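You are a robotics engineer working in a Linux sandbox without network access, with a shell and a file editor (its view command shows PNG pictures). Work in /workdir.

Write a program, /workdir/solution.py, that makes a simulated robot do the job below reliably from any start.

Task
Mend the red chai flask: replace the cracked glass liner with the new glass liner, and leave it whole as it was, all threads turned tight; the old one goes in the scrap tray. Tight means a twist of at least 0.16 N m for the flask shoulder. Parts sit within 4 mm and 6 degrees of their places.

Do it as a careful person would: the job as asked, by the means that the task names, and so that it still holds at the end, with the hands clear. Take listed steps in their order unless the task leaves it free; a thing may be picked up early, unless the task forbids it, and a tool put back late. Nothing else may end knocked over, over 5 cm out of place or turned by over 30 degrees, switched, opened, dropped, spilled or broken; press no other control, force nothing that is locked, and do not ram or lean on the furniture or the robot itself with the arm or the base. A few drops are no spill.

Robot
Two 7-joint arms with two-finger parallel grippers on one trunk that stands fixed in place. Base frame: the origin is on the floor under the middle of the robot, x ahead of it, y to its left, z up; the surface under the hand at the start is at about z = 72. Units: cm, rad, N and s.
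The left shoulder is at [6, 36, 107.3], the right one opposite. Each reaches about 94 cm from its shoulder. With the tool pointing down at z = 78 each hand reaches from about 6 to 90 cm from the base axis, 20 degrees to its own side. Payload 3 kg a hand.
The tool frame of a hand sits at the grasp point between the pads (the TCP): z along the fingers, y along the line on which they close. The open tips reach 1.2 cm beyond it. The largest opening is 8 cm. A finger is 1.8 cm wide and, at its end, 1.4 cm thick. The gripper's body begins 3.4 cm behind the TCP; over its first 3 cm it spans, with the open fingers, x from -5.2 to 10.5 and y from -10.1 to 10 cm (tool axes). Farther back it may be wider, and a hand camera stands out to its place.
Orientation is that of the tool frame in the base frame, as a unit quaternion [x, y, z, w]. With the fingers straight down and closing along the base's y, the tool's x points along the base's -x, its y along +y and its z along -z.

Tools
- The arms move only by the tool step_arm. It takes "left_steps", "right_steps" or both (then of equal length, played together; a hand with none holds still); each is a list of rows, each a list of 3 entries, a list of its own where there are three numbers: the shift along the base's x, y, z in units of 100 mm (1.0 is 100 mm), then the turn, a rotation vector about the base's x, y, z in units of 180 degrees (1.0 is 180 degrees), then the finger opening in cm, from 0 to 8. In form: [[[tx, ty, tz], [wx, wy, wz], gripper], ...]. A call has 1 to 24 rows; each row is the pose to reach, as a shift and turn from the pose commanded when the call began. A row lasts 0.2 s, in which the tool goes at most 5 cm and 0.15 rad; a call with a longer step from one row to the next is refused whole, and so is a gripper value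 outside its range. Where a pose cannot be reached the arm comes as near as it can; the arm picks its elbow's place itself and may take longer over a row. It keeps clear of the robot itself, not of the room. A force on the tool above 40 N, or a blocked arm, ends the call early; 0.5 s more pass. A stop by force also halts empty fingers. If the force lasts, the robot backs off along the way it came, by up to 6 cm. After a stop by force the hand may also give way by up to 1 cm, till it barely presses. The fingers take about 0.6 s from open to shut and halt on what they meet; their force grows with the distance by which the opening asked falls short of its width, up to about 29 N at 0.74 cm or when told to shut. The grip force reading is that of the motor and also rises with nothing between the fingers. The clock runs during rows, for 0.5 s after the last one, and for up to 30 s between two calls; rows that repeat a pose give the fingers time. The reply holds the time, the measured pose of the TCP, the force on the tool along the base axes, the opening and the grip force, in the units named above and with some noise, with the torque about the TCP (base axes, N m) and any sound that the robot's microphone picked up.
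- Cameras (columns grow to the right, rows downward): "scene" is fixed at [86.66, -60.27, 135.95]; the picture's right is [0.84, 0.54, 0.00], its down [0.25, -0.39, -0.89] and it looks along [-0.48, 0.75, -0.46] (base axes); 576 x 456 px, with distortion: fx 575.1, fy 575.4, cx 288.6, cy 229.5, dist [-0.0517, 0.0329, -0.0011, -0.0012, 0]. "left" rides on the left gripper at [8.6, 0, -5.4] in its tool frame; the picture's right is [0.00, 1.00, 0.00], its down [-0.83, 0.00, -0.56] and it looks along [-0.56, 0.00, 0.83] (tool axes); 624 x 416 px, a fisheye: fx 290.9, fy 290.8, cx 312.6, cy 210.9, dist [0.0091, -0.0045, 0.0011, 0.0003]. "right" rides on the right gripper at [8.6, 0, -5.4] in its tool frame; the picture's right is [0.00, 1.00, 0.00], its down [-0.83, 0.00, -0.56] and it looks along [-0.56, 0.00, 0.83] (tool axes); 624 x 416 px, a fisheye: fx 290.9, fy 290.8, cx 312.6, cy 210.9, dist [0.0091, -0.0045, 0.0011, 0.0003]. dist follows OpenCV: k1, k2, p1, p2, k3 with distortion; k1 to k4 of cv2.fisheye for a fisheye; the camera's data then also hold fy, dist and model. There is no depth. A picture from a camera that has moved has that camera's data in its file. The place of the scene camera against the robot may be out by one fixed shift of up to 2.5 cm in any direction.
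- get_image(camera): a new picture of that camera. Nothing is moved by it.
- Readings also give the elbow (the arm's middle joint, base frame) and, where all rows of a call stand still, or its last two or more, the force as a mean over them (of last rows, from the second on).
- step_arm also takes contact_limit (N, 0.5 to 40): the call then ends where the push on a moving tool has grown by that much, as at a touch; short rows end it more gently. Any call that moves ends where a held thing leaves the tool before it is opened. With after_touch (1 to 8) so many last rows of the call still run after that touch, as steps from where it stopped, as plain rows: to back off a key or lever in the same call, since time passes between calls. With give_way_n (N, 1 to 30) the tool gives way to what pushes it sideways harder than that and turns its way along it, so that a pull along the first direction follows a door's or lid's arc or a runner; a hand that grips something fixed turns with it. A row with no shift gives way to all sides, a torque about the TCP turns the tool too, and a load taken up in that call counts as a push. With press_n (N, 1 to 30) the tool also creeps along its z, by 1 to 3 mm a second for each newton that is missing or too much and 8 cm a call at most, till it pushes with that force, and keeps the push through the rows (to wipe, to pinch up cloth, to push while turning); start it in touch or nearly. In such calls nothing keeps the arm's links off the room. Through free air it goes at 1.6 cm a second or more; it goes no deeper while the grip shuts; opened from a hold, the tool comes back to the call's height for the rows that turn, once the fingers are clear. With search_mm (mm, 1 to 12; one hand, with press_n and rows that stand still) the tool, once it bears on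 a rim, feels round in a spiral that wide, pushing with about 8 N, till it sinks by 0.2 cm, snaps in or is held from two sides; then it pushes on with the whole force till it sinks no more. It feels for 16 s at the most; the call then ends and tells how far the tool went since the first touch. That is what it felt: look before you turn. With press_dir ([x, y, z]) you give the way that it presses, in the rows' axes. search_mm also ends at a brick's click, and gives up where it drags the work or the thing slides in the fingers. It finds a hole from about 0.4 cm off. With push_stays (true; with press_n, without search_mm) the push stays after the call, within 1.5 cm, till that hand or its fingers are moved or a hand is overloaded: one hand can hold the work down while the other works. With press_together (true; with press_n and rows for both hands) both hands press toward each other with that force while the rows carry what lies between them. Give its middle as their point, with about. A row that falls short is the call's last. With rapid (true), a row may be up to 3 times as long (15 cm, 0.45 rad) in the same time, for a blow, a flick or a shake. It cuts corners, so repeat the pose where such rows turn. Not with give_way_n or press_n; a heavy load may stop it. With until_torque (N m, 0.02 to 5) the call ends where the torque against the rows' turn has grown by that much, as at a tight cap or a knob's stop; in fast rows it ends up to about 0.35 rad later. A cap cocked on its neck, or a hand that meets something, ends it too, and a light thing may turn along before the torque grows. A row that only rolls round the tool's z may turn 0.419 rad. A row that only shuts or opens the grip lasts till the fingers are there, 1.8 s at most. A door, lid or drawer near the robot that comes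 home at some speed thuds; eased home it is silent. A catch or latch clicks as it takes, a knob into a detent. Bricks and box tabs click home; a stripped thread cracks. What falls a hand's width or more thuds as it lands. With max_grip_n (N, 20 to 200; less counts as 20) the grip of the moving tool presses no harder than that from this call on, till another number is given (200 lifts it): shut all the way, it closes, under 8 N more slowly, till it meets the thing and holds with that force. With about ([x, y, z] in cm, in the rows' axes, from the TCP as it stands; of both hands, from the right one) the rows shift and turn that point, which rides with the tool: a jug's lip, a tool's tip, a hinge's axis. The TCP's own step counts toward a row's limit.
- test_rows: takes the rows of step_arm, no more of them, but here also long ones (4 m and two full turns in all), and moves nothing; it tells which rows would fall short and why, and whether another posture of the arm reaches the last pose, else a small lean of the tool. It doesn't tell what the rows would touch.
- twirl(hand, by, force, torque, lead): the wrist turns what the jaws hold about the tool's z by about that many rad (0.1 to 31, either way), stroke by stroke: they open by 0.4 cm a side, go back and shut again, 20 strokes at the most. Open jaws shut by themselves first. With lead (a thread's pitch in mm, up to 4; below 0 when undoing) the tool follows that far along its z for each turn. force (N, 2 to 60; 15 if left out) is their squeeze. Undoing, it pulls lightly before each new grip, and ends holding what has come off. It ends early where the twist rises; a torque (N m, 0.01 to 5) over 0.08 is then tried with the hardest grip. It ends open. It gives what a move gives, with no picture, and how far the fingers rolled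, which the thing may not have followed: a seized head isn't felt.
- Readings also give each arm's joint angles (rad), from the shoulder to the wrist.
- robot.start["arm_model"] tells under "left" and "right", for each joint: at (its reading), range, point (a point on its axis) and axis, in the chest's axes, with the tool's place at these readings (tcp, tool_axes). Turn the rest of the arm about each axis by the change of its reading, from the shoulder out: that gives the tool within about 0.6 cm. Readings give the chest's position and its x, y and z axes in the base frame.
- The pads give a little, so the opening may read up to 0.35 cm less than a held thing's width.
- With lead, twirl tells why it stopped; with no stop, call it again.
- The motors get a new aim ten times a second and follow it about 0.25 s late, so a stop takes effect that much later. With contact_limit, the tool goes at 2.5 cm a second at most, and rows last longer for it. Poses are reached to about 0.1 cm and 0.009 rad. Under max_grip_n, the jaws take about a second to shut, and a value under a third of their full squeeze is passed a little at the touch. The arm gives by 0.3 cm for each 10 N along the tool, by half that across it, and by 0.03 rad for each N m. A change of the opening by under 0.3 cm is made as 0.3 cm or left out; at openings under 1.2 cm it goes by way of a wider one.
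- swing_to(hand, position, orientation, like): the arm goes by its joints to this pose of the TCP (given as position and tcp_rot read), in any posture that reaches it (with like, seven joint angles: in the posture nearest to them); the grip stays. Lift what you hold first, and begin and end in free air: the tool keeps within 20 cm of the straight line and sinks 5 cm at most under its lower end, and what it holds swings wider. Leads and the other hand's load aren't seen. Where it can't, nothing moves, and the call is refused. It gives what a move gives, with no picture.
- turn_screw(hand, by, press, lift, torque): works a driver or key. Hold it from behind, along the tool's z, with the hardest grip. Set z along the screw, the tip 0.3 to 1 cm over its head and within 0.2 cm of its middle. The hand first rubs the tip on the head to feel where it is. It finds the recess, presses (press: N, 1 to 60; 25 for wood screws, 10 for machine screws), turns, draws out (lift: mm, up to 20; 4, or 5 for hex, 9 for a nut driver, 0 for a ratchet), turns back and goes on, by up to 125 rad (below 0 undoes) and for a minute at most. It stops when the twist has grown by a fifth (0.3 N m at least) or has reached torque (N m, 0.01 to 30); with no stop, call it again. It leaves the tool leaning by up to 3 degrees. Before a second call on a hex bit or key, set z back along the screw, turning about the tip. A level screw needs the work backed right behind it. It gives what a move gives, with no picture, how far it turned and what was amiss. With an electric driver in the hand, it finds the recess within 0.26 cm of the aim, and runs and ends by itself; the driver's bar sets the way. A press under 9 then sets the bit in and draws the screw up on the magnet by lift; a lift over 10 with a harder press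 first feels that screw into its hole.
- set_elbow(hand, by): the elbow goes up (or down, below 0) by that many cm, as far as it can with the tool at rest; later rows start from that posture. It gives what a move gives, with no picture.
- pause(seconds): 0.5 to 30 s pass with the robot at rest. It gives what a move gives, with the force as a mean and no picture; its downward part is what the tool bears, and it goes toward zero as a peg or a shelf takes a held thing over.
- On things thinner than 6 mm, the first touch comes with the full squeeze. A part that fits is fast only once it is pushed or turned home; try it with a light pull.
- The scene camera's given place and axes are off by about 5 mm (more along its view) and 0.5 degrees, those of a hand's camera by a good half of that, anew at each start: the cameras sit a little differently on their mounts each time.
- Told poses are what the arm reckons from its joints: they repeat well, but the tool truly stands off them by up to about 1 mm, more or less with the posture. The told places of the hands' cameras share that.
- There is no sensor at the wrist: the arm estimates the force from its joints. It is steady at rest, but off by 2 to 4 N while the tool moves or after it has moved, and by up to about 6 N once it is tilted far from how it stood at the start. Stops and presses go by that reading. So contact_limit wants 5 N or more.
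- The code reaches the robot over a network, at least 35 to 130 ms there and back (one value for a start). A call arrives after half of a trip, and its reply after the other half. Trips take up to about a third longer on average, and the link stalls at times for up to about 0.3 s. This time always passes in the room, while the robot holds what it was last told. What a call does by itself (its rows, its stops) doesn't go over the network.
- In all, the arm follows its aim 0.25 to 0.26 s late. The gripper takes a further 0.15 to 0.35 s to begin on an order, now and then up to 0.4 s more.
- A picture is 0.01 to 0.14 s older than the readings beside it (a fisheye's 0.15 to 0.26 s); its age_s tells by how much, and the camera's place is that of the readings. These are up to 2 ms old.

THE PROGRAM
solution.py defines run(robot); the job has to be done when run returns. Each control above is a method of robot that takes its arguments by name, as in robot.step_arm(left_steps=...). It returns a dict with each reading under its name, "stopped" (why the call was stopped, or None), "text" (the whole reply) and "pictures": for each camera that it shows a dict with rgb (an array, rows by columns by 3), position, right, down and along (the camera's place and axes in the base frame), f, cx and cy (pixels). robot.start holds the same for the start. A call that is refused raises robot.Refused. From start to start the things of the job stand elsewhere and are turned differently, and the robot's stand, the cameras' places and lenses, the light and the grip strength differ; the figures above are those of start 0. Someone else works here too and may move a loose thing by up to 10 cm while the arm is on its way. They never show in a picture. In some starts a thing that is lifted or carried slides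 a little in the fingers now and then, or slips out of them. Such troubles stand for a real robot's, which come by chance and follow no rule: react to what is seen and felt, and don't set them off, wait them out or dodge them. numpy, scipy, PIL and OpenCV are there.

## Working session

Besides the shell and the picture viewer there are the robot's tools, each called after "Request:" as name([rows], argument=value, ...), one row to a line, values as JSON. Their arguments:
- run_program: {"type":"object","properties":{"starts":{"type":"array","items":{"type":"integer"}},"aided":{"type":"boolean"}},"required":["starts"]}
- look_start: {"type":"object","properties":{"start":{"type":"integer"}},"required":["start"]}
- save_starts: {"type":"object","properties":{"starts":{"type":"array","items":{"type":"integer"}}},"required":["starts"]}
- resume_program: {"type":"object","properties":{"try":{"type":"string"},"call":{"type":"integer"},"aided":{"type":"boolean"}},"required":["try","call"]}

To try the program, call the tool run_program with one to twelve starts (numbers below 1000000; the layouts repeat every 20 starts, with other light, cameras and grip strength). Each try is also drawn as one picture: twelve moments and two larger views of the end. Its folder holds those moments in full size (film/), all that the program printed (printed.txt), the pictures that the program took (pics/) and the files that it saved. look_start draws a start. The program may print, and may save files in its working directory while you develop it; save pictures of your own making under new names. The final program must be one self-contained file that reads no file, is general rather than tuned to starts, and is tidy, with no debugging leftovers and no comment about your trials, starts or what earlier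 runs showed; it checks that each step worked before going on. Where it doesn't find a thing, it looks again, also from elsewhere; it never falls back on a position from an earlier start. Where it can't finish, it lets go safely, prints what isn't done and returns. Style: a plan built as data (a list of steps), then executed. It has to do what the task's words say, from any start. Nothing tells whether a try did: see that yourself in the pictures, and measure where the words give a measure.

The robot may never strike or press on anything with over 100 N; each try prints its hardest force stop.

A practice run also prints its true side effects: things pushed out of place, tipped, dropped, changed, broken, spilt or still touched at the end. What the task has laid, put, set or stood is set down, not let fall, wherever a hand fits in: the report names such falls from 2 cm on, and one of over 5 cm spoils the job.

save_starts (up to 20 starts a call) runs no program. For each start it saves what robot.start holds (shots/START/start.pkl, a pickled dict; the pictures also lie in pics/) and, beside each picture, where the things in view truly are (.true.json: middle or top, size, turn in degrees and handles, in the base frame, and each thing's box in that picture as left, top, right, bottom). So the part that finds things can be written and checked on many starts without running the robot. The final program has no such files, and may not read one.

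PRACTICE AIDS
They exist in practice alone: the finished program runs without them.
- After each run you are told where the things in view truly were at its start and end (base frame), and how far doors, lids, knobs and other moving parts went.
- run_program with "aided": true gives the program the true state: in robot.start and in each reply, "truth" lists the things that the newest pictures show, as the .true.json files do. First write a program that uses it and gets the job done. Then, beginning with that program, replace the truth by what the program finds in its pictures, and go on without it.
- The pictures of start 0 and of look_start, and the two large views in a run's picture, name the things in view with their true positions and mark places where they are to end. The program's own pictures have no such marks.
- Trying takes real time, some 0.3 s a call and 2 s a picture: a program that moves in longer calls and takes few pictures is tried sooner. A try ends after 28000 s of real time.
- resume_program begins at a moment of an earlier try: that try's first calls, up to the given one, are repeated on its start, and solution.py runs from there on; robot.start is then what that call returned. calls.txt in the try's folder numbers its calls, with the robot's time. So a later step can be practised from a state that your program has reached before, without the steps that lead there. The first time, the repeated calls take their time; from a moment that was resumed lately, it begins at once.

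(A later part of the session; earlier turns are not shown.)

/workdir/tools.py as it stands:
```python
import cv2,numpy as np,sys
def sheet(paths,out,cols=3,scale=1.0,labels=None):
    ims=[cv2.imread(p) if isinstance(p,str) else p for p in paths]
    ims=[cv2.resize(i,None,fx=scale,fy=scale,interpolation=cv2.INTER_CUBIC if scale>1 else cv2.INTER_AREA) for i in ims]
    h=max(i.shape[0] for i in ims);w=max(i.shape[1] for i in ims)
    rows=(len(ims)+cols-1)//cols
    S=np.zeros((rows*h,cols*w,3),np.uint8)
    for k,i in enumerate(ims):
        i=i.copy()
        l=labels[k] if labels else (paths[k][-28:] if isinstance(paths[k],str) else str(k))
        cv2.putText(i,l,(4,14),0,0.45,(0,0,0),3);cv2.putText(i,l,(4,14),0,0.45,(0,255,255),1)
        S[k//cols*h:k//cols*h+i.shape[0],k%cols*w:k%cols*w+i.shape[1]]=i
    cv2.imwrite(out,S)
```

View /workdir/tmp/a.png

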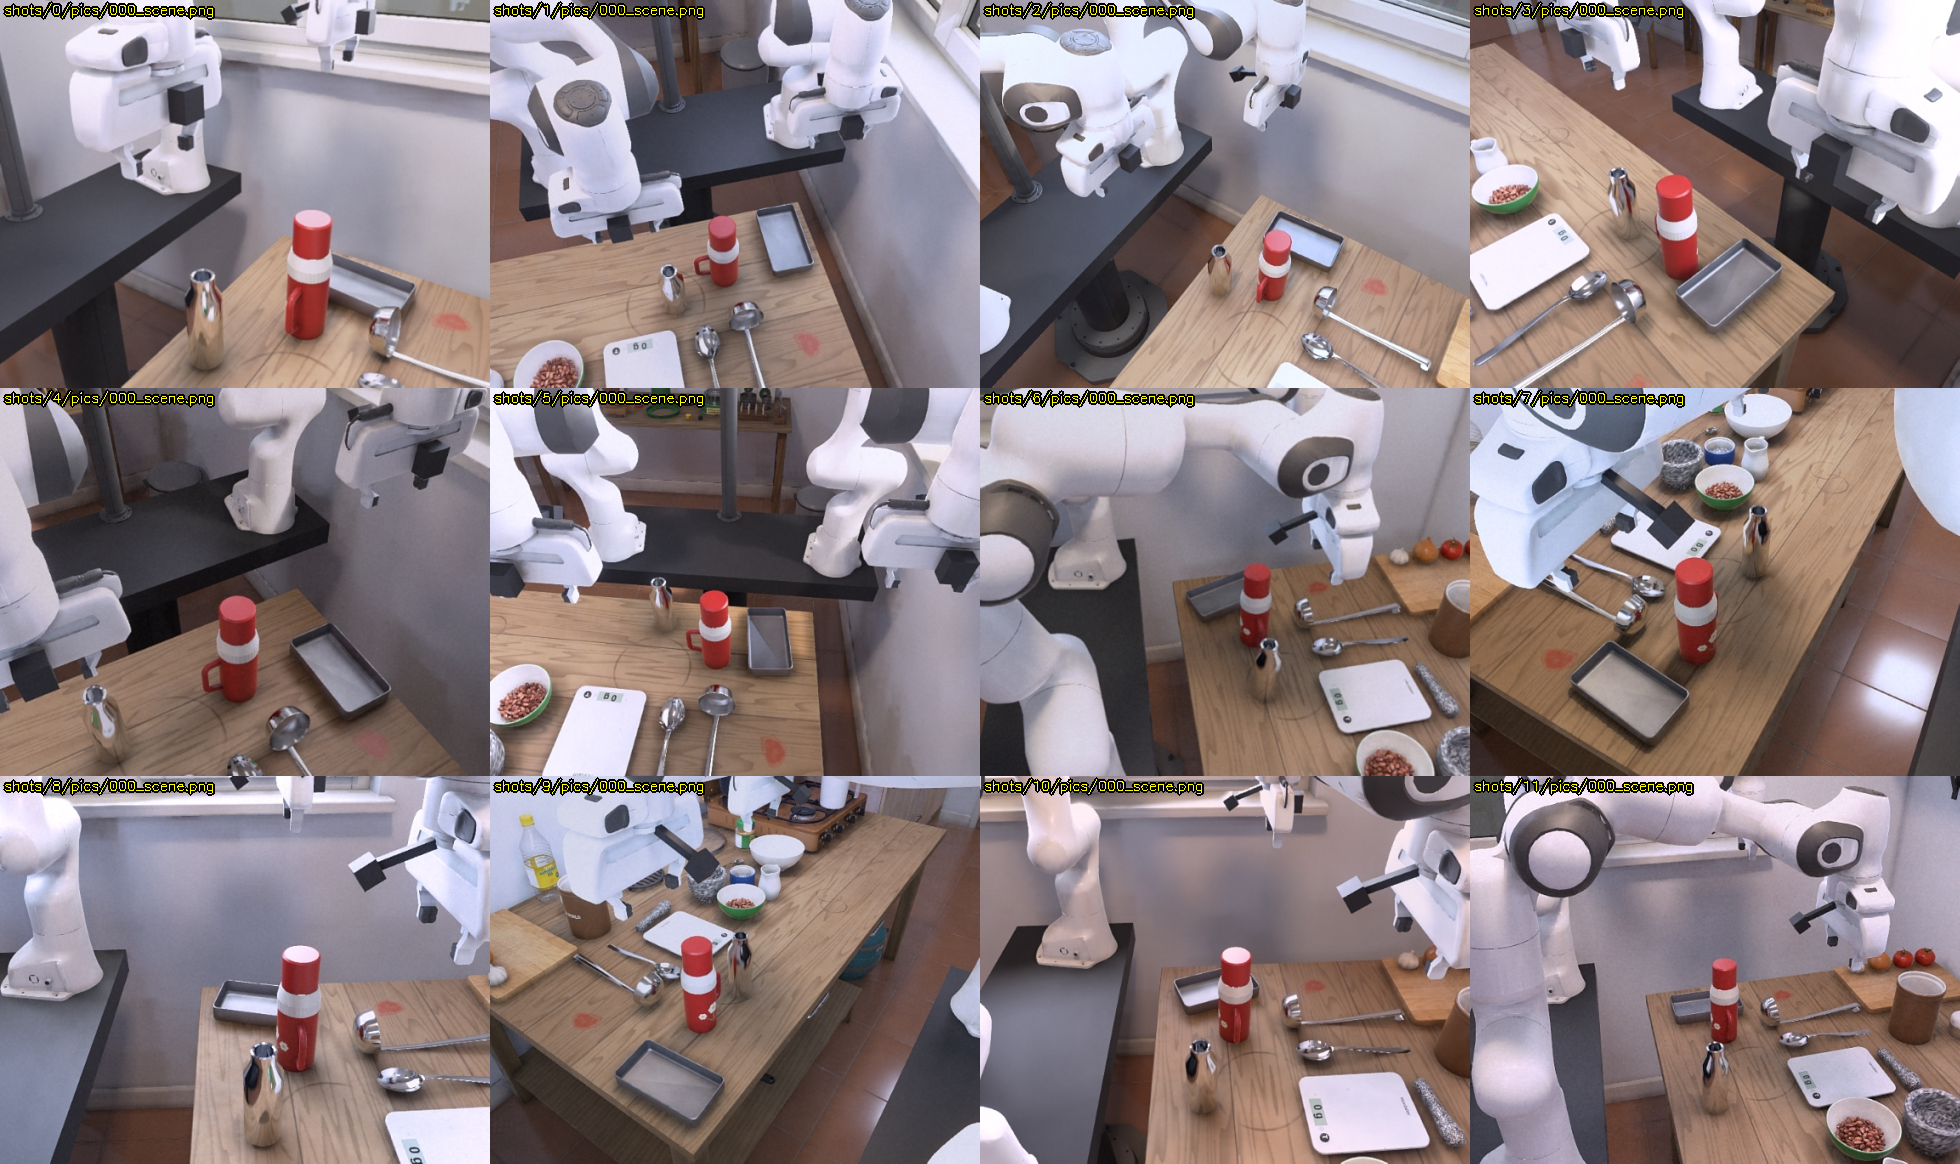

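View /workdir/tmp/b.png

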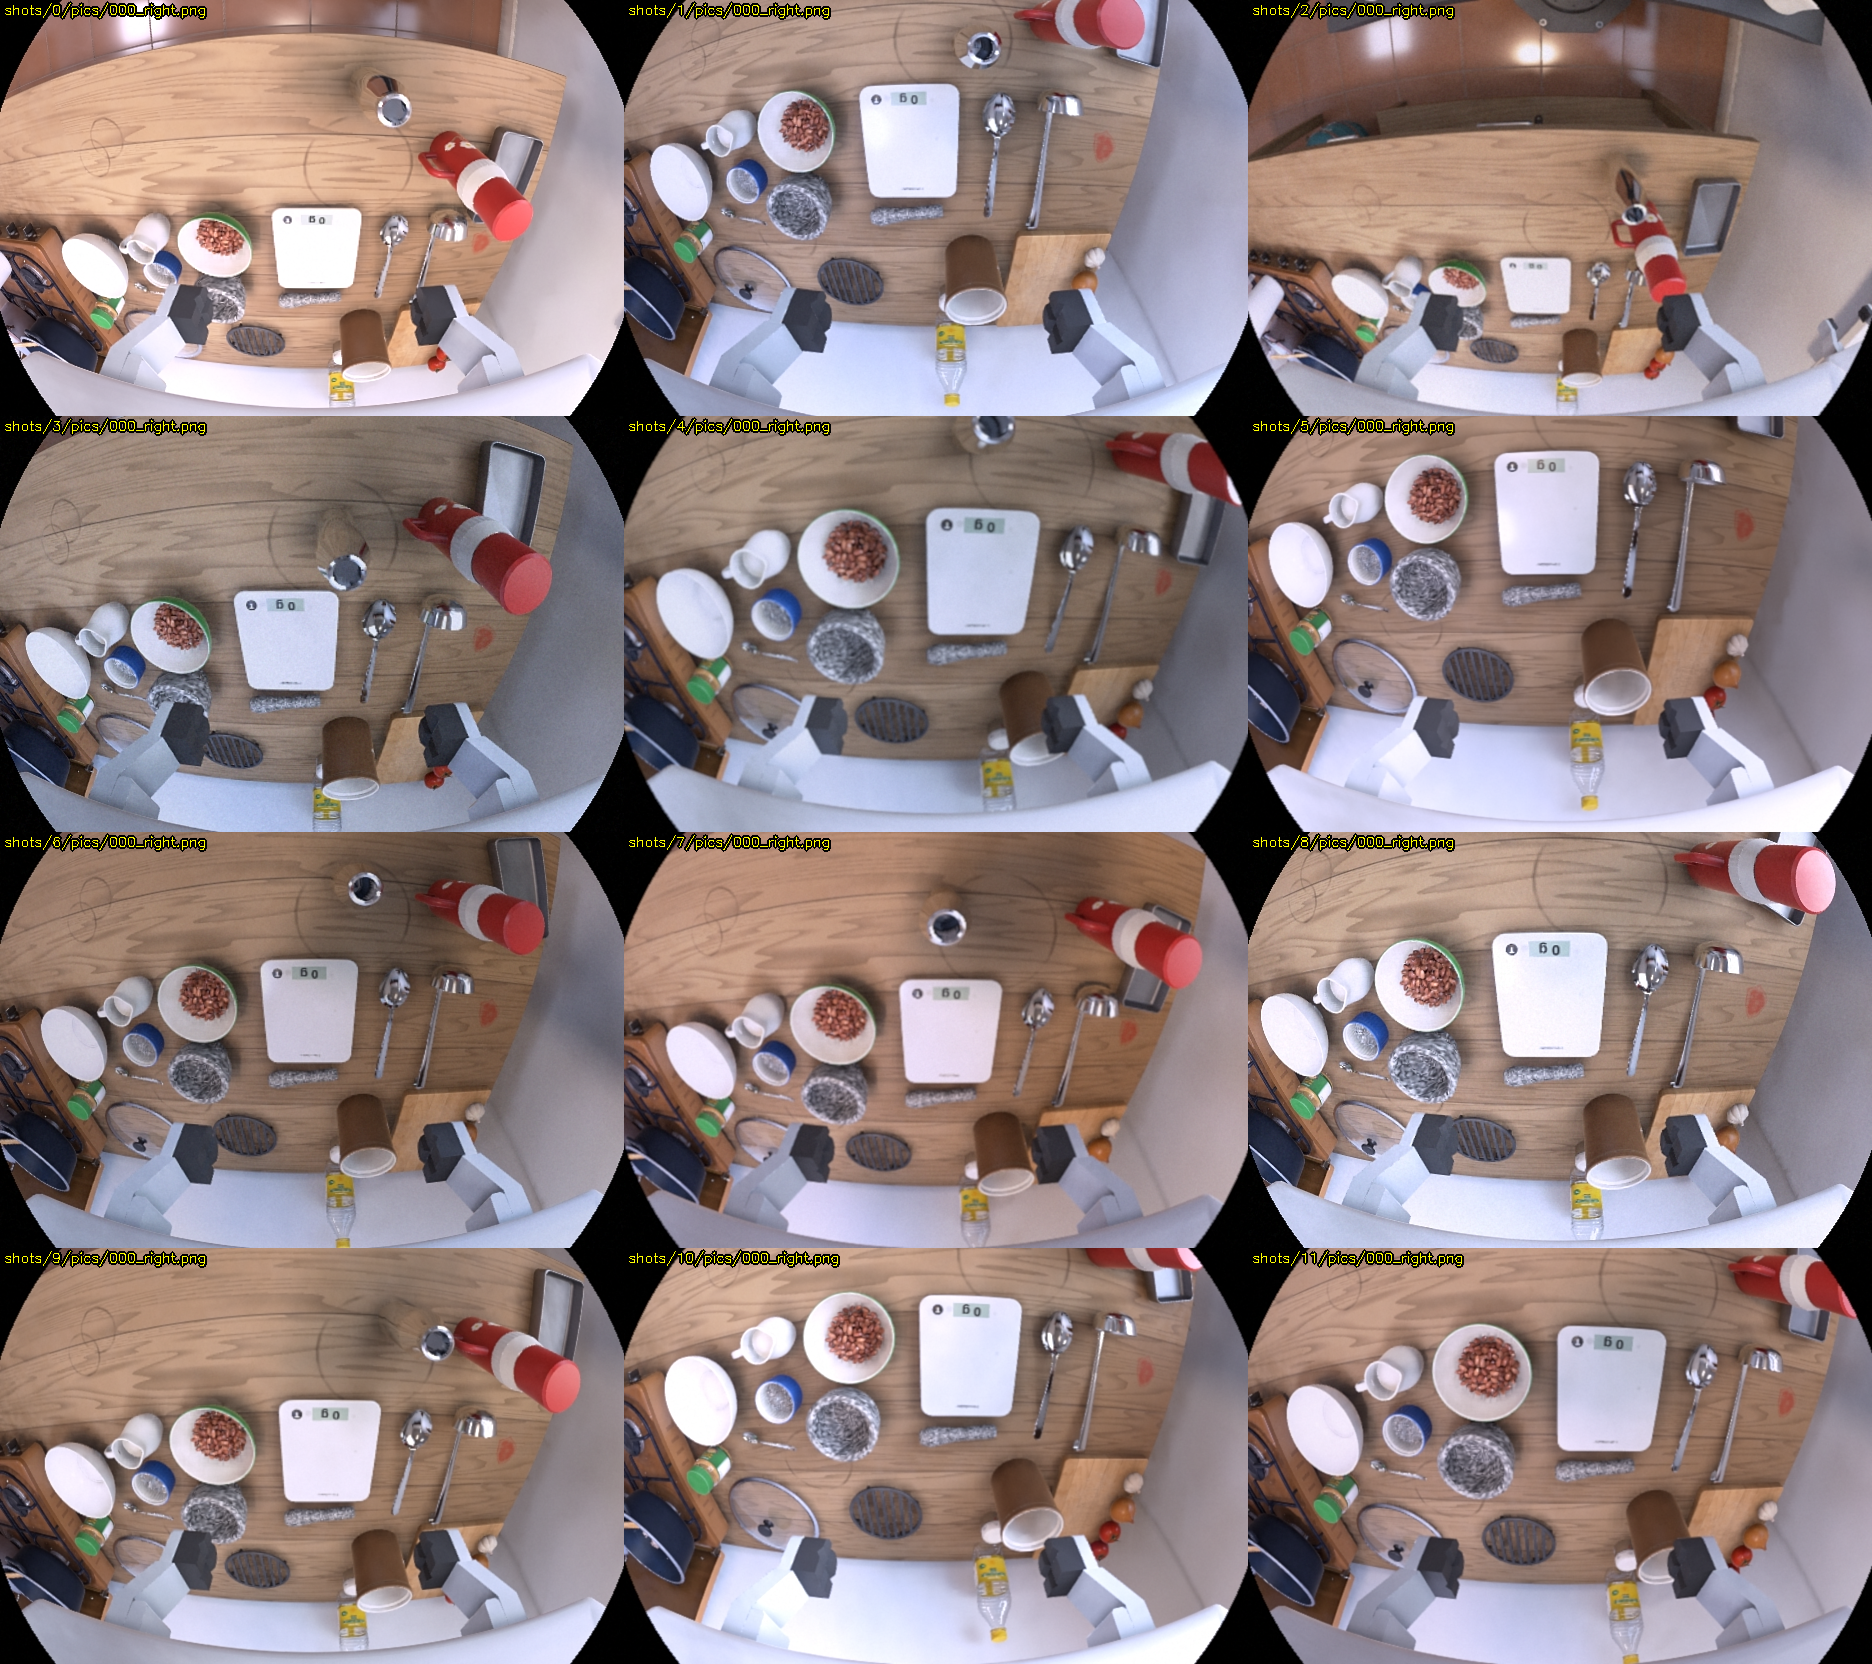

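```bash
cd /workdir; python3 -c "
from tools import *
import json
ims=[]
for s in [0,3,8,9,10,12,13,14]:
    im=cv2.imread(f'shots/{s}/pics/000_scene.png')
    t=json.load(open(f'shots/{s}/pics/000_scene.true.json'))['things']
    b=[o['box'] for o in t if o['name'] in('flask shoulder',)][0]
    cx=(b[0]+b[2])//2;cy=(b[1]+b[3])//2+30
    im=cv2.copyMakeBorder(im,200,200,200,200,0)
    ims.append(im[cy+200-110:cy+200+110,cx+200-75:cx+200+75])
sheet(ims,'tmp/a.png',4,3)
sheet([f'shots/{s}/pics/000_left.png' for s in range(12,18)],'tmp/b.png',3,1)
"
```

```text
(no output)
```

View /workdir/tmp/a.png

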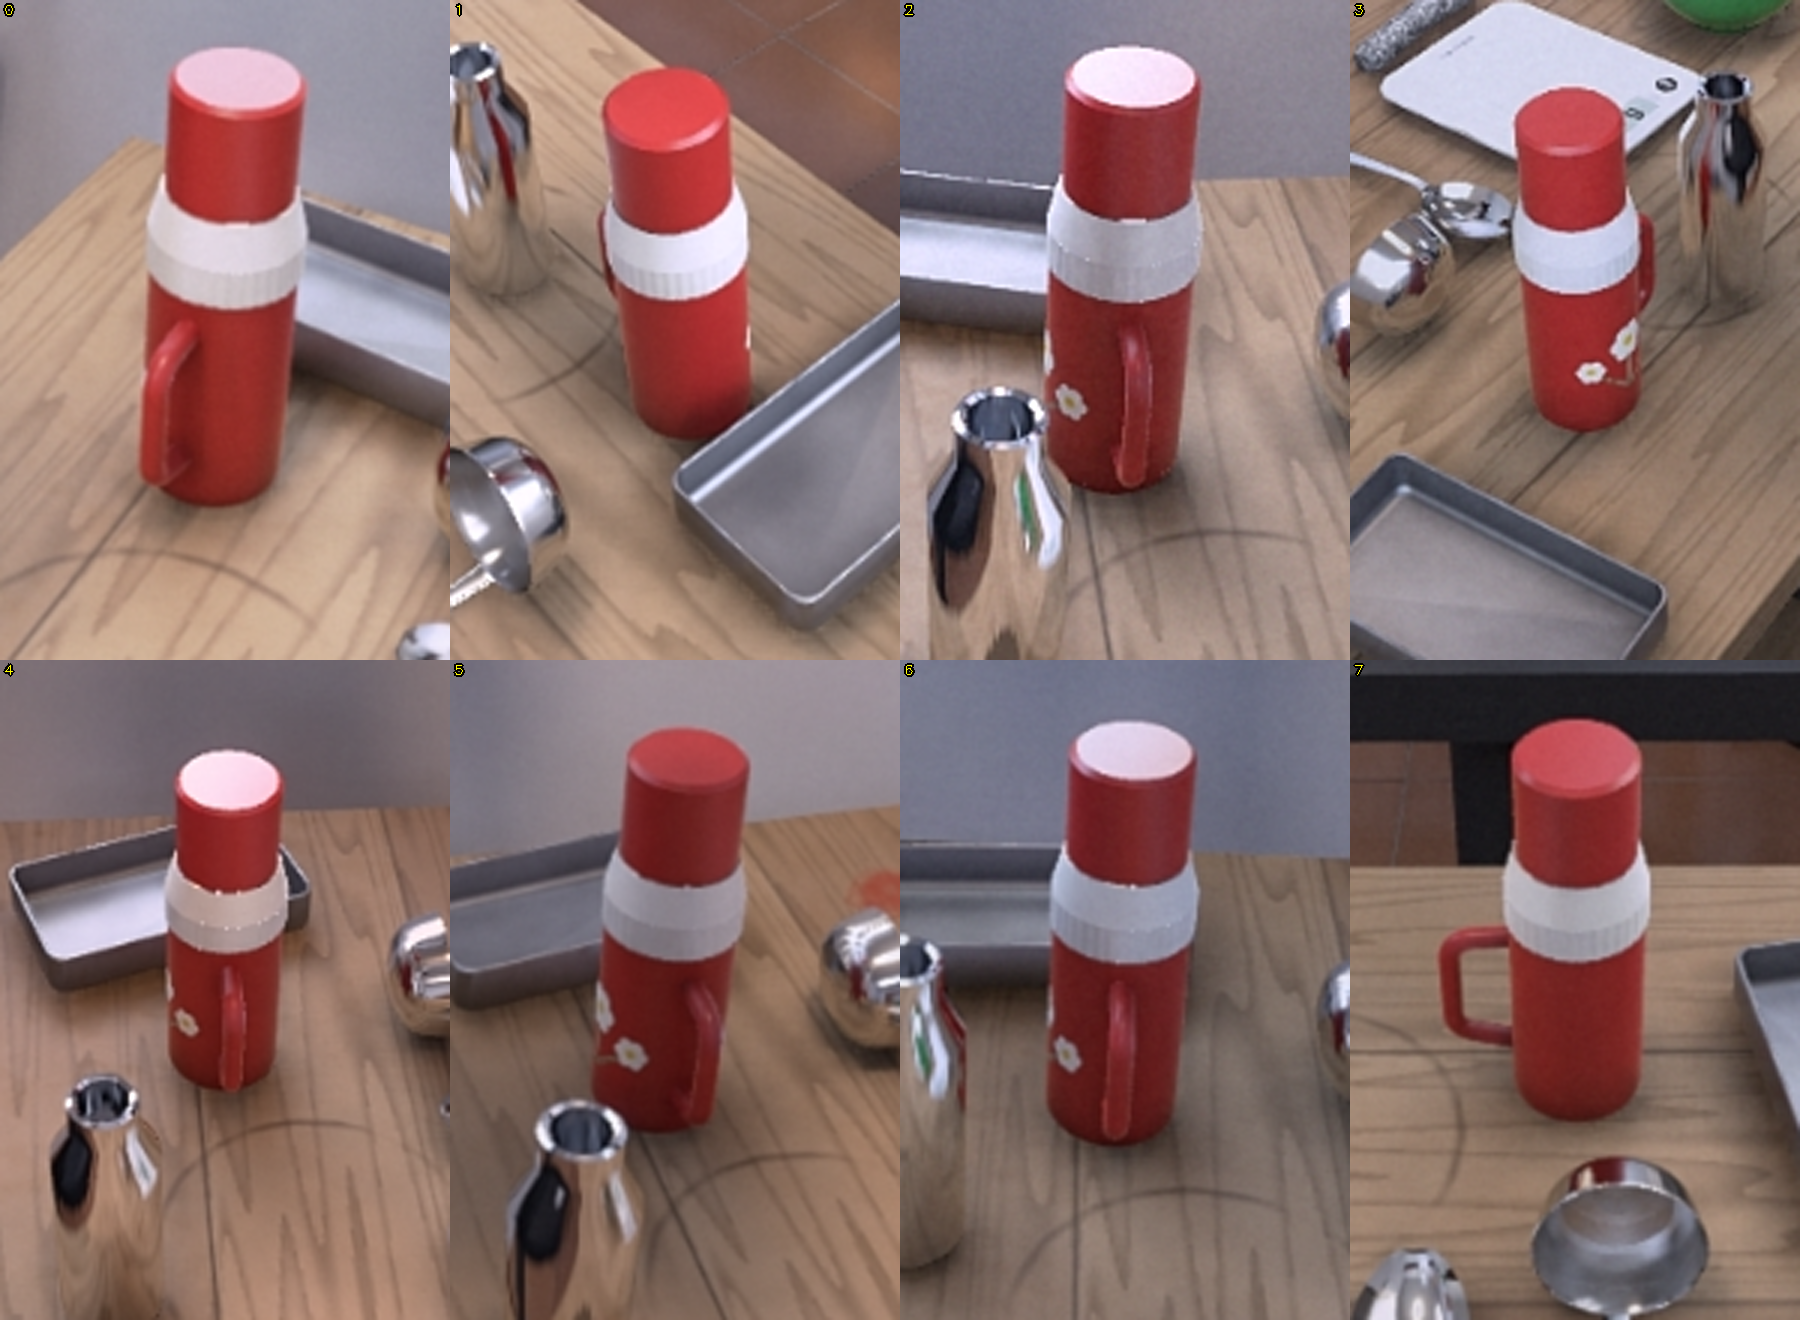

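View /workdir/tmp/b.png

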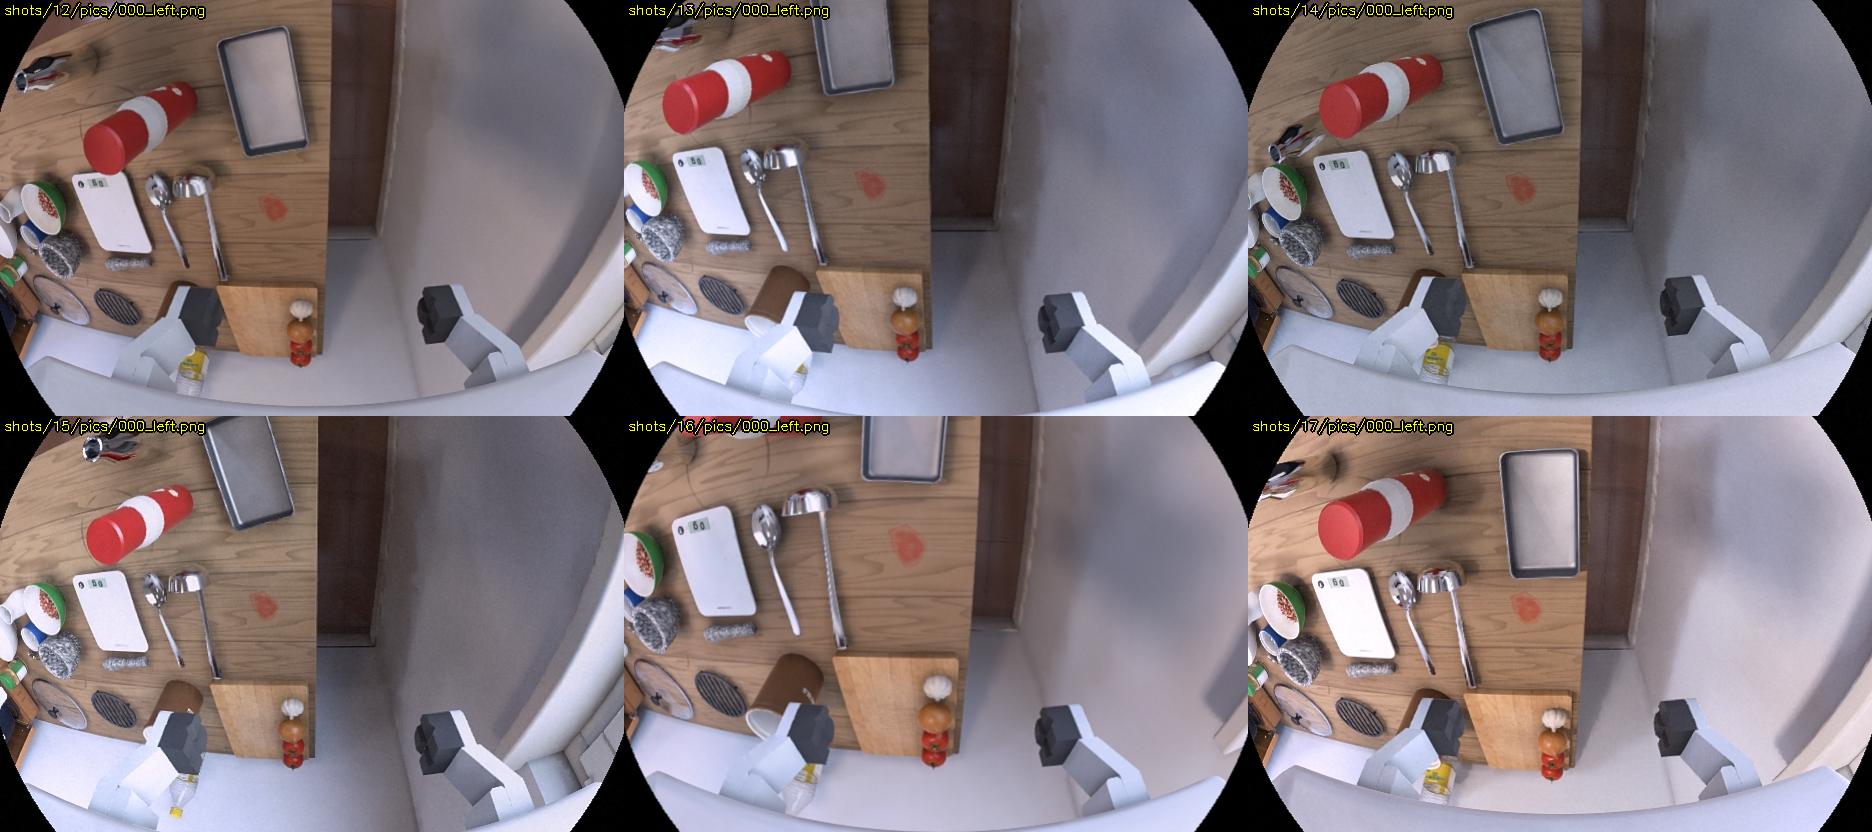

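```bash
cd /workdir; cat > kit.py <<'E'
import numpy as np, cv2
from scipy.spatial.transform import Rotation as Rot
def down(yaw):
    return Rot.from_euler('z',yaw,degrees=True)*Rot.from_quat([0,1,0,0])
class K:
    def __init__(s,robot):
        s.r=robot; s.last=robot.start; s.truth={}; s.up(robot.start,quiet=True)
        s.g={'left':8.0,'right':8.0}
    def up(s,rep,quiet=False,tag=''):
        s.last={**s.last,**rep}
        for t in rep.get('truth',[]) or []:
            s.truth[t['name']]=t
        if not quiet: print('--',tag,'\n',rep['text'])
        return rep
    def pos(s,h): return np.array(s.last[h+'_position'])
    def rot(s,h): return Rot.from_quat(s.last[h+'_tcp_rot'])
    def rows(s,h,p,R=None,g=None,v=3.0,w=0.14,hold=0):
        d=np.array(p,float)-s.pos(h); rv=np.zeros(3) if R is None else (R*s.rot(h).inv()).as_rotvec()
        n=max(1,int(np.ceil(max(np.linalg.norm(d)/v,np.linalg.norm(rv)/w))))
        g=s.g[h] if g is None else g
        return n,[[list(d*k/n/10),list(rv*k/n/np.pi),g] for k in list(range(1,n+1))+[n]*hold]
    def go(s,h,p,R=None,g=None,v=3.0,w=0.14,hold=0,quiet=True,**kw):
        if g is not None: s.g[h]=g
        for _ in range(10):
            n,rows=s.rows(h,p,R,g,v,w,hold)
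            rep=s.up(s.r.step_arm(**{h+'_steps':rows[:24]},**kw),quiet,f'go {h} {np.round(p,2)}')
            if rep['stopped']: print('STOPPED',rep['stopped'],rep['text']); break
            if n<=24: break
        if quiet: print('go',h,np.round(p,2),'->',s.pos(h),'F',rep[h+'_ft_force'],'T',rep[h+'_wrist_torque'],'w',rep[h+'_gripper_width'],rep[h+'_grip_force'],'q',rep[h+'_joint angles'])
        return rep
    def grip(s,h,g,**kw):
        s.g[h]=g
        rep=s.up(s.r.step_arm(**{h+'_steps':[[[0,0,0],[0,0,0],g]]*2},**kw),True)
        print('grip',h,g,'->',s.pos(h),'F',rep[h+'_ft_force'],'T',rep[h+'_wrist_torque'],'w',rep[h+'_gripper_width'],rep[h+'_grip_force'])
        return rep
    def pic(s,c,show=True):
        rep=s.up(s.r.get_image(camera=c),True)
        if show:
            for t in rep.get('truth',[]) or []:
                if any(k in t['name'] for k in('flask','liner','scrap','stopper','seal','ring','gasket','cork')) or 'moves' in t and 'scale' not in t['name']: print('   T',{k:v for k,v in t.items() if k!='box'})
        return rep['pictures'][c]
    def call(s,name,**kw):
        return s.up(getattr(s.r,name)(**kw),False,f'{name} {kw}')
E
cat > mk.sh <<'E'
#!/bin/bash
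cat kit.py $1 > solution.py
E
chmod +x mk.sh; cat > e1.py <<'E'
def run(robot):
    k=K(robot)
    print(robot.start['truth'])
    c=np.array(k.truth['red flask cup']['centre'])
    k.go('right',[45,-35,112],down(0))
    k.go('left',[c[0],c[1],108],down(0))
    k.pic('left')
    k.go('left',[c[0],c[1],98],down(0))
    k.pic('left')
    k.go('left',[c[0],c[1],92.5],down(0),v=1.5,quiet=False)
    k.grip('left',0,max_grip_n=30)
    k.call('twirl',hand='left',by=-1.5,force=25,lead=-3)
    k.pic('scene')
    k.pic('left')
E
./mk.sh e1.py
```

```text
(no output)
```

Request:
run_program(starts=[0], aided=true)

```text
start 0: the program ran to its end; ended at 23 s after 10 calls; force stops 0; side effects: none; picture: runs/003_start0/film.png
truly, at the start (base frame, cm): new glass liner middle [49.0, -12.8, 80.6], turned -1.0 degrees; flask shoulder middle [59.5, 3.0, 88.3], turned -90.0 degrees; red flask cup middle [59.5, 3.0, 91.8], turned -90.0 degrees; scrap top [64.1, 17.0, 72.4], turned -94.0 degrees; flask casing middle [59.5, 1.0, 79.0], turned -90.0 degrees; scrap tray middle [64.1, 17.0, 73.7], turned -94.0 degrees
truly, at the end (base frame, cm): new glass liner middle [49.0, -12.8, 80.6], turned -1.0 degrees; flask shoulder middle [59.4, 3.1, 88.3], turned -4.0 degrees; red flask cup middle [59.4, 3.1, 91.8], turned -4.0 degrees; scrap top [64.1, 17.0, 72.4], turned -94.0 degrees; flask casing middle [61.4, 3.0, 79.0], turned -4.0 degrees; scrap tray middle [64.1, 17.0, 73.7], turned -94.0 degrees; ladle middle [86.0, 5.0, 76.4], turned 180.0 degrees; serving spoon middle [86.0, -5.0, 73.1], turned 180.0 degrees; kitchen scale tare button middle [73.9, -26.0, 73.9], slid to -0.0 (shut 0.0, open 0.2); kitchen scale middle [82.5, -20.5, 72.9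], turned -90.0 degrees
truly, parts that move: kitchen scale tare button slides from 0 (shut) to 2 (open) mm: -0 at the start, -0 to -0 on the way, -0 at the end
[1.0, -0.7, -0.7] T [0.05, 0.09, 0.07] w 6.18 29.4
-- twirl {'hand': 'left', 'by': -1.5, 'force': 25, 'lead': -3} 
 time_s: 22.7
left_position: [59.28, 3.09, 92.39]
left_tcp_rot: [-0.228, 0.974, 0.001, 0.0]
left_ft_force: [0.4, -0.8, 0.2]
left_mean force: [0.22, -0.74, 0.21]
left_wrist_torque: [0.17, 0.01, 0.07]
left_gripper_width: 7.83
left_grip_force: 0.0
left_joint angles: [0.422, 0.41, 0.14, 1.911, -0.077, 0.827, 1.061]
left_elbow: [23.81, 26.68, 133.02]
right_position: [45.02, -34.97, 111.99]
right_tcp_rot: [0.0, 1.0, 0.0, 0.0]
right_ft_force: [-0.2, 0.1, -0.2]
right_mean force: [-0.37, 0.08, -0.22]
right_wrist_torque: [-0.18, -0.03, 0.0]
right_gripper_width: 7.99
right_grip_force: 0.1
right_joint angles: [0.054, -0.522, -0.024, 2.461, -0.012, 1.203, 0.038]
right_elbow: [-2.59, -36.68, 138.8]
chest position: [0.0, 0.01, 107.3]
chest axes: [[1.0, 0.0, 0.0], [0.0, 1.0, 0.0], [0.0, 0.0, 1.0]]
fingers rolled: -1.501
strokes: 2
   T {'name': 'new glass liner', 'centre': [49.0, -12.8, 80.6], 'size': [5.8, 5.5, 17.2], 'yaw': -1.0, 'tilt': 0, 'foot_top_z': [72.0, 89.2]}
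   T {'name': 'flask shoulder', 'centre': [59.4, 3.1, 88.3], 'size': [7.5, 7.3, 7.4], 'yaw': -4.0, 'tilt': 0, 'foot_top_z': [84.6, 92.0]}
   T {'name': 'red flask cup', 'centre': [59.4, 3.1, 91.8], 'size': [6.2, 6.2, 5.9], 'yaw': -4.0, 'tilt': 0, 'foot_top_z': [88.8, 94.7]}
   T {'name': 'scrap', 'top': [64.1, 17.0, 72.4], 'size': [10.4, 19.4], 'yaw': -94.0}
   T {'name': 'flask casing', 'centre': [61.4, 3.0, 79.0], 'size': [11.2, 7.2, 14.0], 'yaw': -4.0, 'tilt': 0, 'foot_top_z': [72.0, 86.0]}
   T {'name': 'scrap tray', 'centre': [64.1, 17.0, 73.7], 'size': [11.0, 20.0, 3.5], 'yaw': -94.0, 'tilt': 0, 'foot_top_z': [72.0, 75.5]}
   T {'name': 'new glass liner', 'centre': [49.0, -12.8, 80.6], 'size': [5.8, 5.5, 17.2], 'yaw': -1.0, 'tilt': 0, 'foot_top_z': [72.0, 89.2]}
   T {'name': 'flask shoulder', 'centre': [59.4, 3.1, 88.3], 'size': [7.5, 7.3, 7.4], 'yaw': -4.0, 'tilt': 0, 'foot_top_z': [84.6, 92.0]}
   T {'name': 'red flask cup', 'centre': [59.4, 3.1, 91.8], 'size': [6.2, 6.2, 5.9], 'yaw': -4.0, 'tilt': 0, 'foot_top_z': [88.8, 94.7]}
   T {'name': 'scrap', 'top': [64.1, 17.0, 72.4], 'size': [10.4, 19.4], 'yaw': -94.0}
   T {'name': 'flask casing', 'centre': [61.4, 3.0, 79.0], 'size': [11.2, 7.2, 14.0], 'yaw': -4.0, 'tilt': 0, 'foot_top_z': [72.0, 86.0]}
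   T {'name': 'scrap tray', 'centre': [64.1, 17.0, 73.7], 'size': [11.0, 20.0, 3.5], 'yaw': -94.0, 'tilt': 0, 'foot_top_z': [72.0, 75.5]}
```

View /workdir/runs/003_start0/film.png

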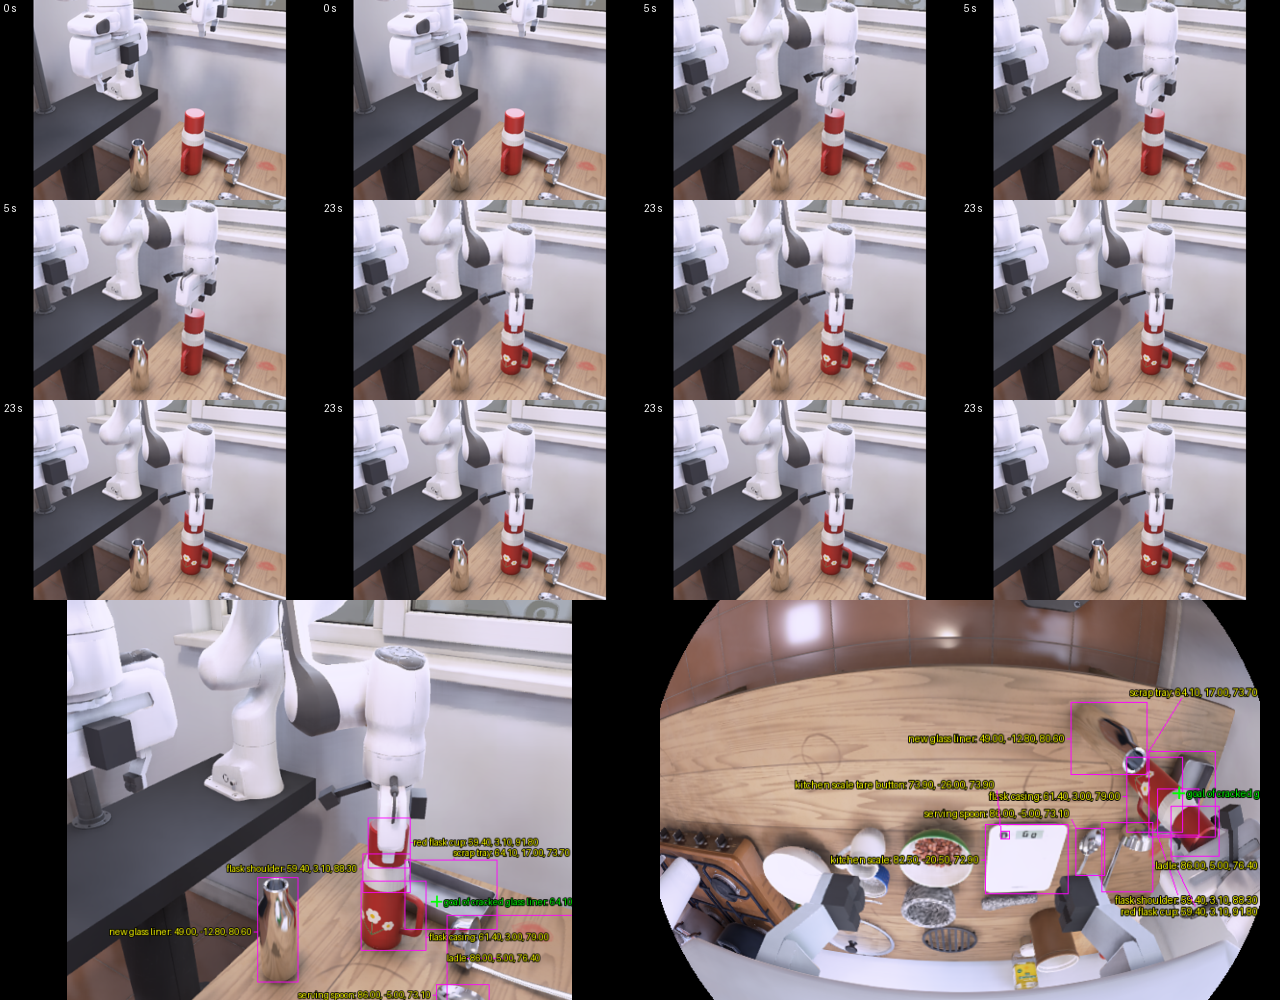

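```bash
cd /workdir; ls runs/003_start0 runs/003_start0/*/; head -c 5000 runs/003_start0/printed.txt | tail -c 4000; cat runs/003_start0/calls.txt | cut -c1-200; python3 -c "
from tools import *
import glob
sheet(sorted(glob.glob('runs/003_start0/pics/*.png')),'tmp/a.png',3,1)"
```

```text
runs/003_start0:
calls.txt
film
film.png
pics
printed.txt
solution.py

runs/003_start0/film/:
00_0s.png
01_0s.png
02_5s.png
03_5s.png
04_5s.png
05_23s.png
06_23s.png
07_23s.png
08_23s.png
09_23s.png
10_23s.png
11_23s.png

runs/003_start0/pics/:
000_left.json
000_left.png
000_right.json
000_right.png
000_scene.json
000_scene.png
003_left.json
003_left.png
006_left.json
006_left.png
011_scene.json
011_scene.png
012_left.json
012_left.png
, 0.05] w 7.99 0.1 q [0.332, 0.244, 0.246, 1.731, -0.065, 1.175, 0.595]
   T {'name': 'new glass liner', 'centre': [49.0, -12.8, 80.6], 'size': [5.8, 5.5, 17.2], 'yaw': -1.0, 'tilt': 0, 'foot_top_z': [72.0, 89.2]}
   T {'name': 'flask shoulder', 'centre': [59.5, 3.0, 88.3], 'size': [7.5, 7.3, 7.4], 'yaw': -90.0, 'tilt': 0, 'foot_top_z': [84.6, 92.0]}
   T {'name': 'red flask cup', 'centre': [59.5, 3.0, 91.8], 'size': [6.2, 6.2, 5.9], 'yaw': -90.0, 'tilt': 0, 'foot_top_z': [88.8, 94.7]}
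   T {'name': 'scrap', 'top': [64.1, 17.0, 72.4], 'size': [10.4, 19.4], 'yaw': -94.0}
   T {'name': 'flask casing', 'centre': [59.5, 1.0, 79.0], 'size': [11.2, 7.2, 14.0], 'yaw': -90.0, 'tilt': 0, 'foot_top_z': [72.0, 86.0]}
   T {'name': 'scrap tray', 'centre': [64.1, 17.0, 73.7], 'size': [11.0, 20.0, 3.5], 'yaw': -94.0, 'tilt': 0, 'foot_top_z': [72.0, 75.5]}
go left [59.5  3.  98. ] -> [59.55  2.94 97.99] F [-1.3, 0.8, -0.5] T [-0.13, -0.09, 0.07] w 7.99 0.1 q [0.34, 0.342, 0.232, 1.861, -0.096, 0.949, 0.614]
   T {'name': 'new glass liner', 'centre': [49.0, -12.8, 80.6], 'size': [5.8, 5.5, 17.2], 'yaw': -1.0, 'tilt': 0, 'foot_top_z': [72.0, 89.2]}
   T {'name': 'flask shoulder', 'centre': [59.5, 3.0, 88.3], 'size': [7.5, 7.3, 7.4], 'yaw': -90.0, 'tilt': 0, 'foot_top_z': [84.6, 92.0]}
   T {'name': 'red flask cup', 'centre': [59.5, 3.0, 91.8], 'size': [6.2, 6.2, 5.9], 'yaw': -90.0, 'tilt': 0, 'foot_top_z': [88.8, 94.7]}
   T {'name': 'scrap', 'top': [64.1, 17.0, 72.4], 'size': [10.4, 19.4], 'yaw': -94.0}
   T {'name': 'flask casing', 'centre': [59.5, 1.0, 79.0], 'size': [11.2, 7.2, 14.0], 'yaw': -90.0, 'tilt': 0, 'foot_top_z': [72.0, 86.0]}
   T {'name': 'scrap tray', 'centre': [64.1, 17.0, 73.7], 'size': [11.0, 20.0, 3.5], 'yaw': -94.0, 'tilt': 0, 'foot_top_z': [72.0, 75.5]}
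-- go left [59.5  3.  92.5] 
 time_s: 6.7
left_position: [59.42, 3.02, 92.41]
left_tcp_rot: [0.001, 1.0, 0.0, 0.0]
left_ft_force: [1.0, 0.1, -0.2]
left_wrist_torque: [0.01, 0.09, 0.05]
left_gripper_width: 7.99
left_grip_force: 0.2
left_joint angles: [0.349, 0.417, 0.22, 1.904, -0.12, 0.833, 0.63]
left_elbow: [24.28, 27.4, 132.9]
right_position: [45.01, -34.96, 112.0]
right_tcp_rot: [0.0, 1.0, 0.0, 0.0]
right_ft_force: [0.3, 0.7, -0.2]
right_wrist_torque: [-0.24, 0.03, 0.0]
right_gripper_width: 7.99
right_grip_force: 0.1
right_joint angles: [0.054, -0.522, -0.023, 2.461, -0.012, 1.203, 0.038]
right_elbow: [-2.59, -36.68, 138.8]
left joints allow a turn about the tool's z of: [4.712, -1.571]
chest position: [-0.01, 0.01, 107.3]
chest axes: [[1.0, 0.0, 0.0001], [0.0, 1.0, 0.0], [-0.0001, 0.0, 1.0]]
grip left 0 -> [59.42  3.01 92.39] F [1.0, -0.7, -0.7] T [0.05, 0.09, 0.07] w 6.18 29.4
-- twirl {'hand': 'left', 'by': -1.5, 'force': 25, 'lead': -3} 
 time_s: 22.7
left_position: [59.28, 3.09, 92.39]
left_tcp_rot: [-0.228, 0.974, 0.001, 0.0]
left_ft_force: [0.4, -0.8, 0.2]
left_mean force: [0.22, -0.74, 0.21]
left_wrist_torque: [0.17, 0.01, 0.07]
left_gripper_width: 7.83
left_grip_force: 0.0
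left_joint angles: [0.422, 0.41, 0.14, 1.911, -0.077, 0.827, 1.061]
left_elbow: [23.81, 26.68, 133.02]
right_position: [45.02, -34.97, 111.99]
right_tcp_rot: [0.0, 1.0, 0.0, 0.0]
right_ft_force: [-0.2, 0.1, -0.2]
right_mean force: [-0.37, 0.08, -0.22]
right_wrist_torque: [-0.18, -0.03, 0.0]
right_gripper_width: 7.99
right_grip_force: 0.1
right_joint angles: [0.054, -0.522, -0.024, 2.461, -0.012, 1.203, 0.038]
right_elbow: [-2.59, -36.68, 138.8]
chest position: [0.0, 0.01, 107.3]
chest axes: [[1.0, 0.0, 0.0], [0.0, 1.0, 0.0], [0.0, 0.0, 1.0]]
fingers rolled: -1.501
strokes: 2
   T {'name': 'new glass liner', 'centre': [49.0, -12.8, 80.6], 'size': [5.8, 5.5, 17.2], 'yaw': -1.0, 'tilt': 0, 'foot_top_z': [72.0, 89.2]}
   T {'name': 'flask shoulder', 'centre': [59.4, 3.1, 88.3], 'size': [7.5, 7.3, 7.4], 'yaw': -4.0, 'tilt': 0, 'foot_top_z': [84.6, 92.0]}
   T {'name': 'red flask cup', 'centre': [59.4, 3.1, 91.8], 'size': [6.2, 6.2, 5.9], 'yaw': -4.0, 'tilt': 0, 'foot_top_z': [88.8, 94.7]}
   T {'1 1.6 s step_arm
2 3.6 s step_arm
3 3.7 s get_image
4 5.1 s step_arm
5 5.2 s get_image
6 6.7 s step_arm
7 8.6 s step_arm
8 22.7 s twirl
9 22.8 s get_image
10 22.9 s get_image
```

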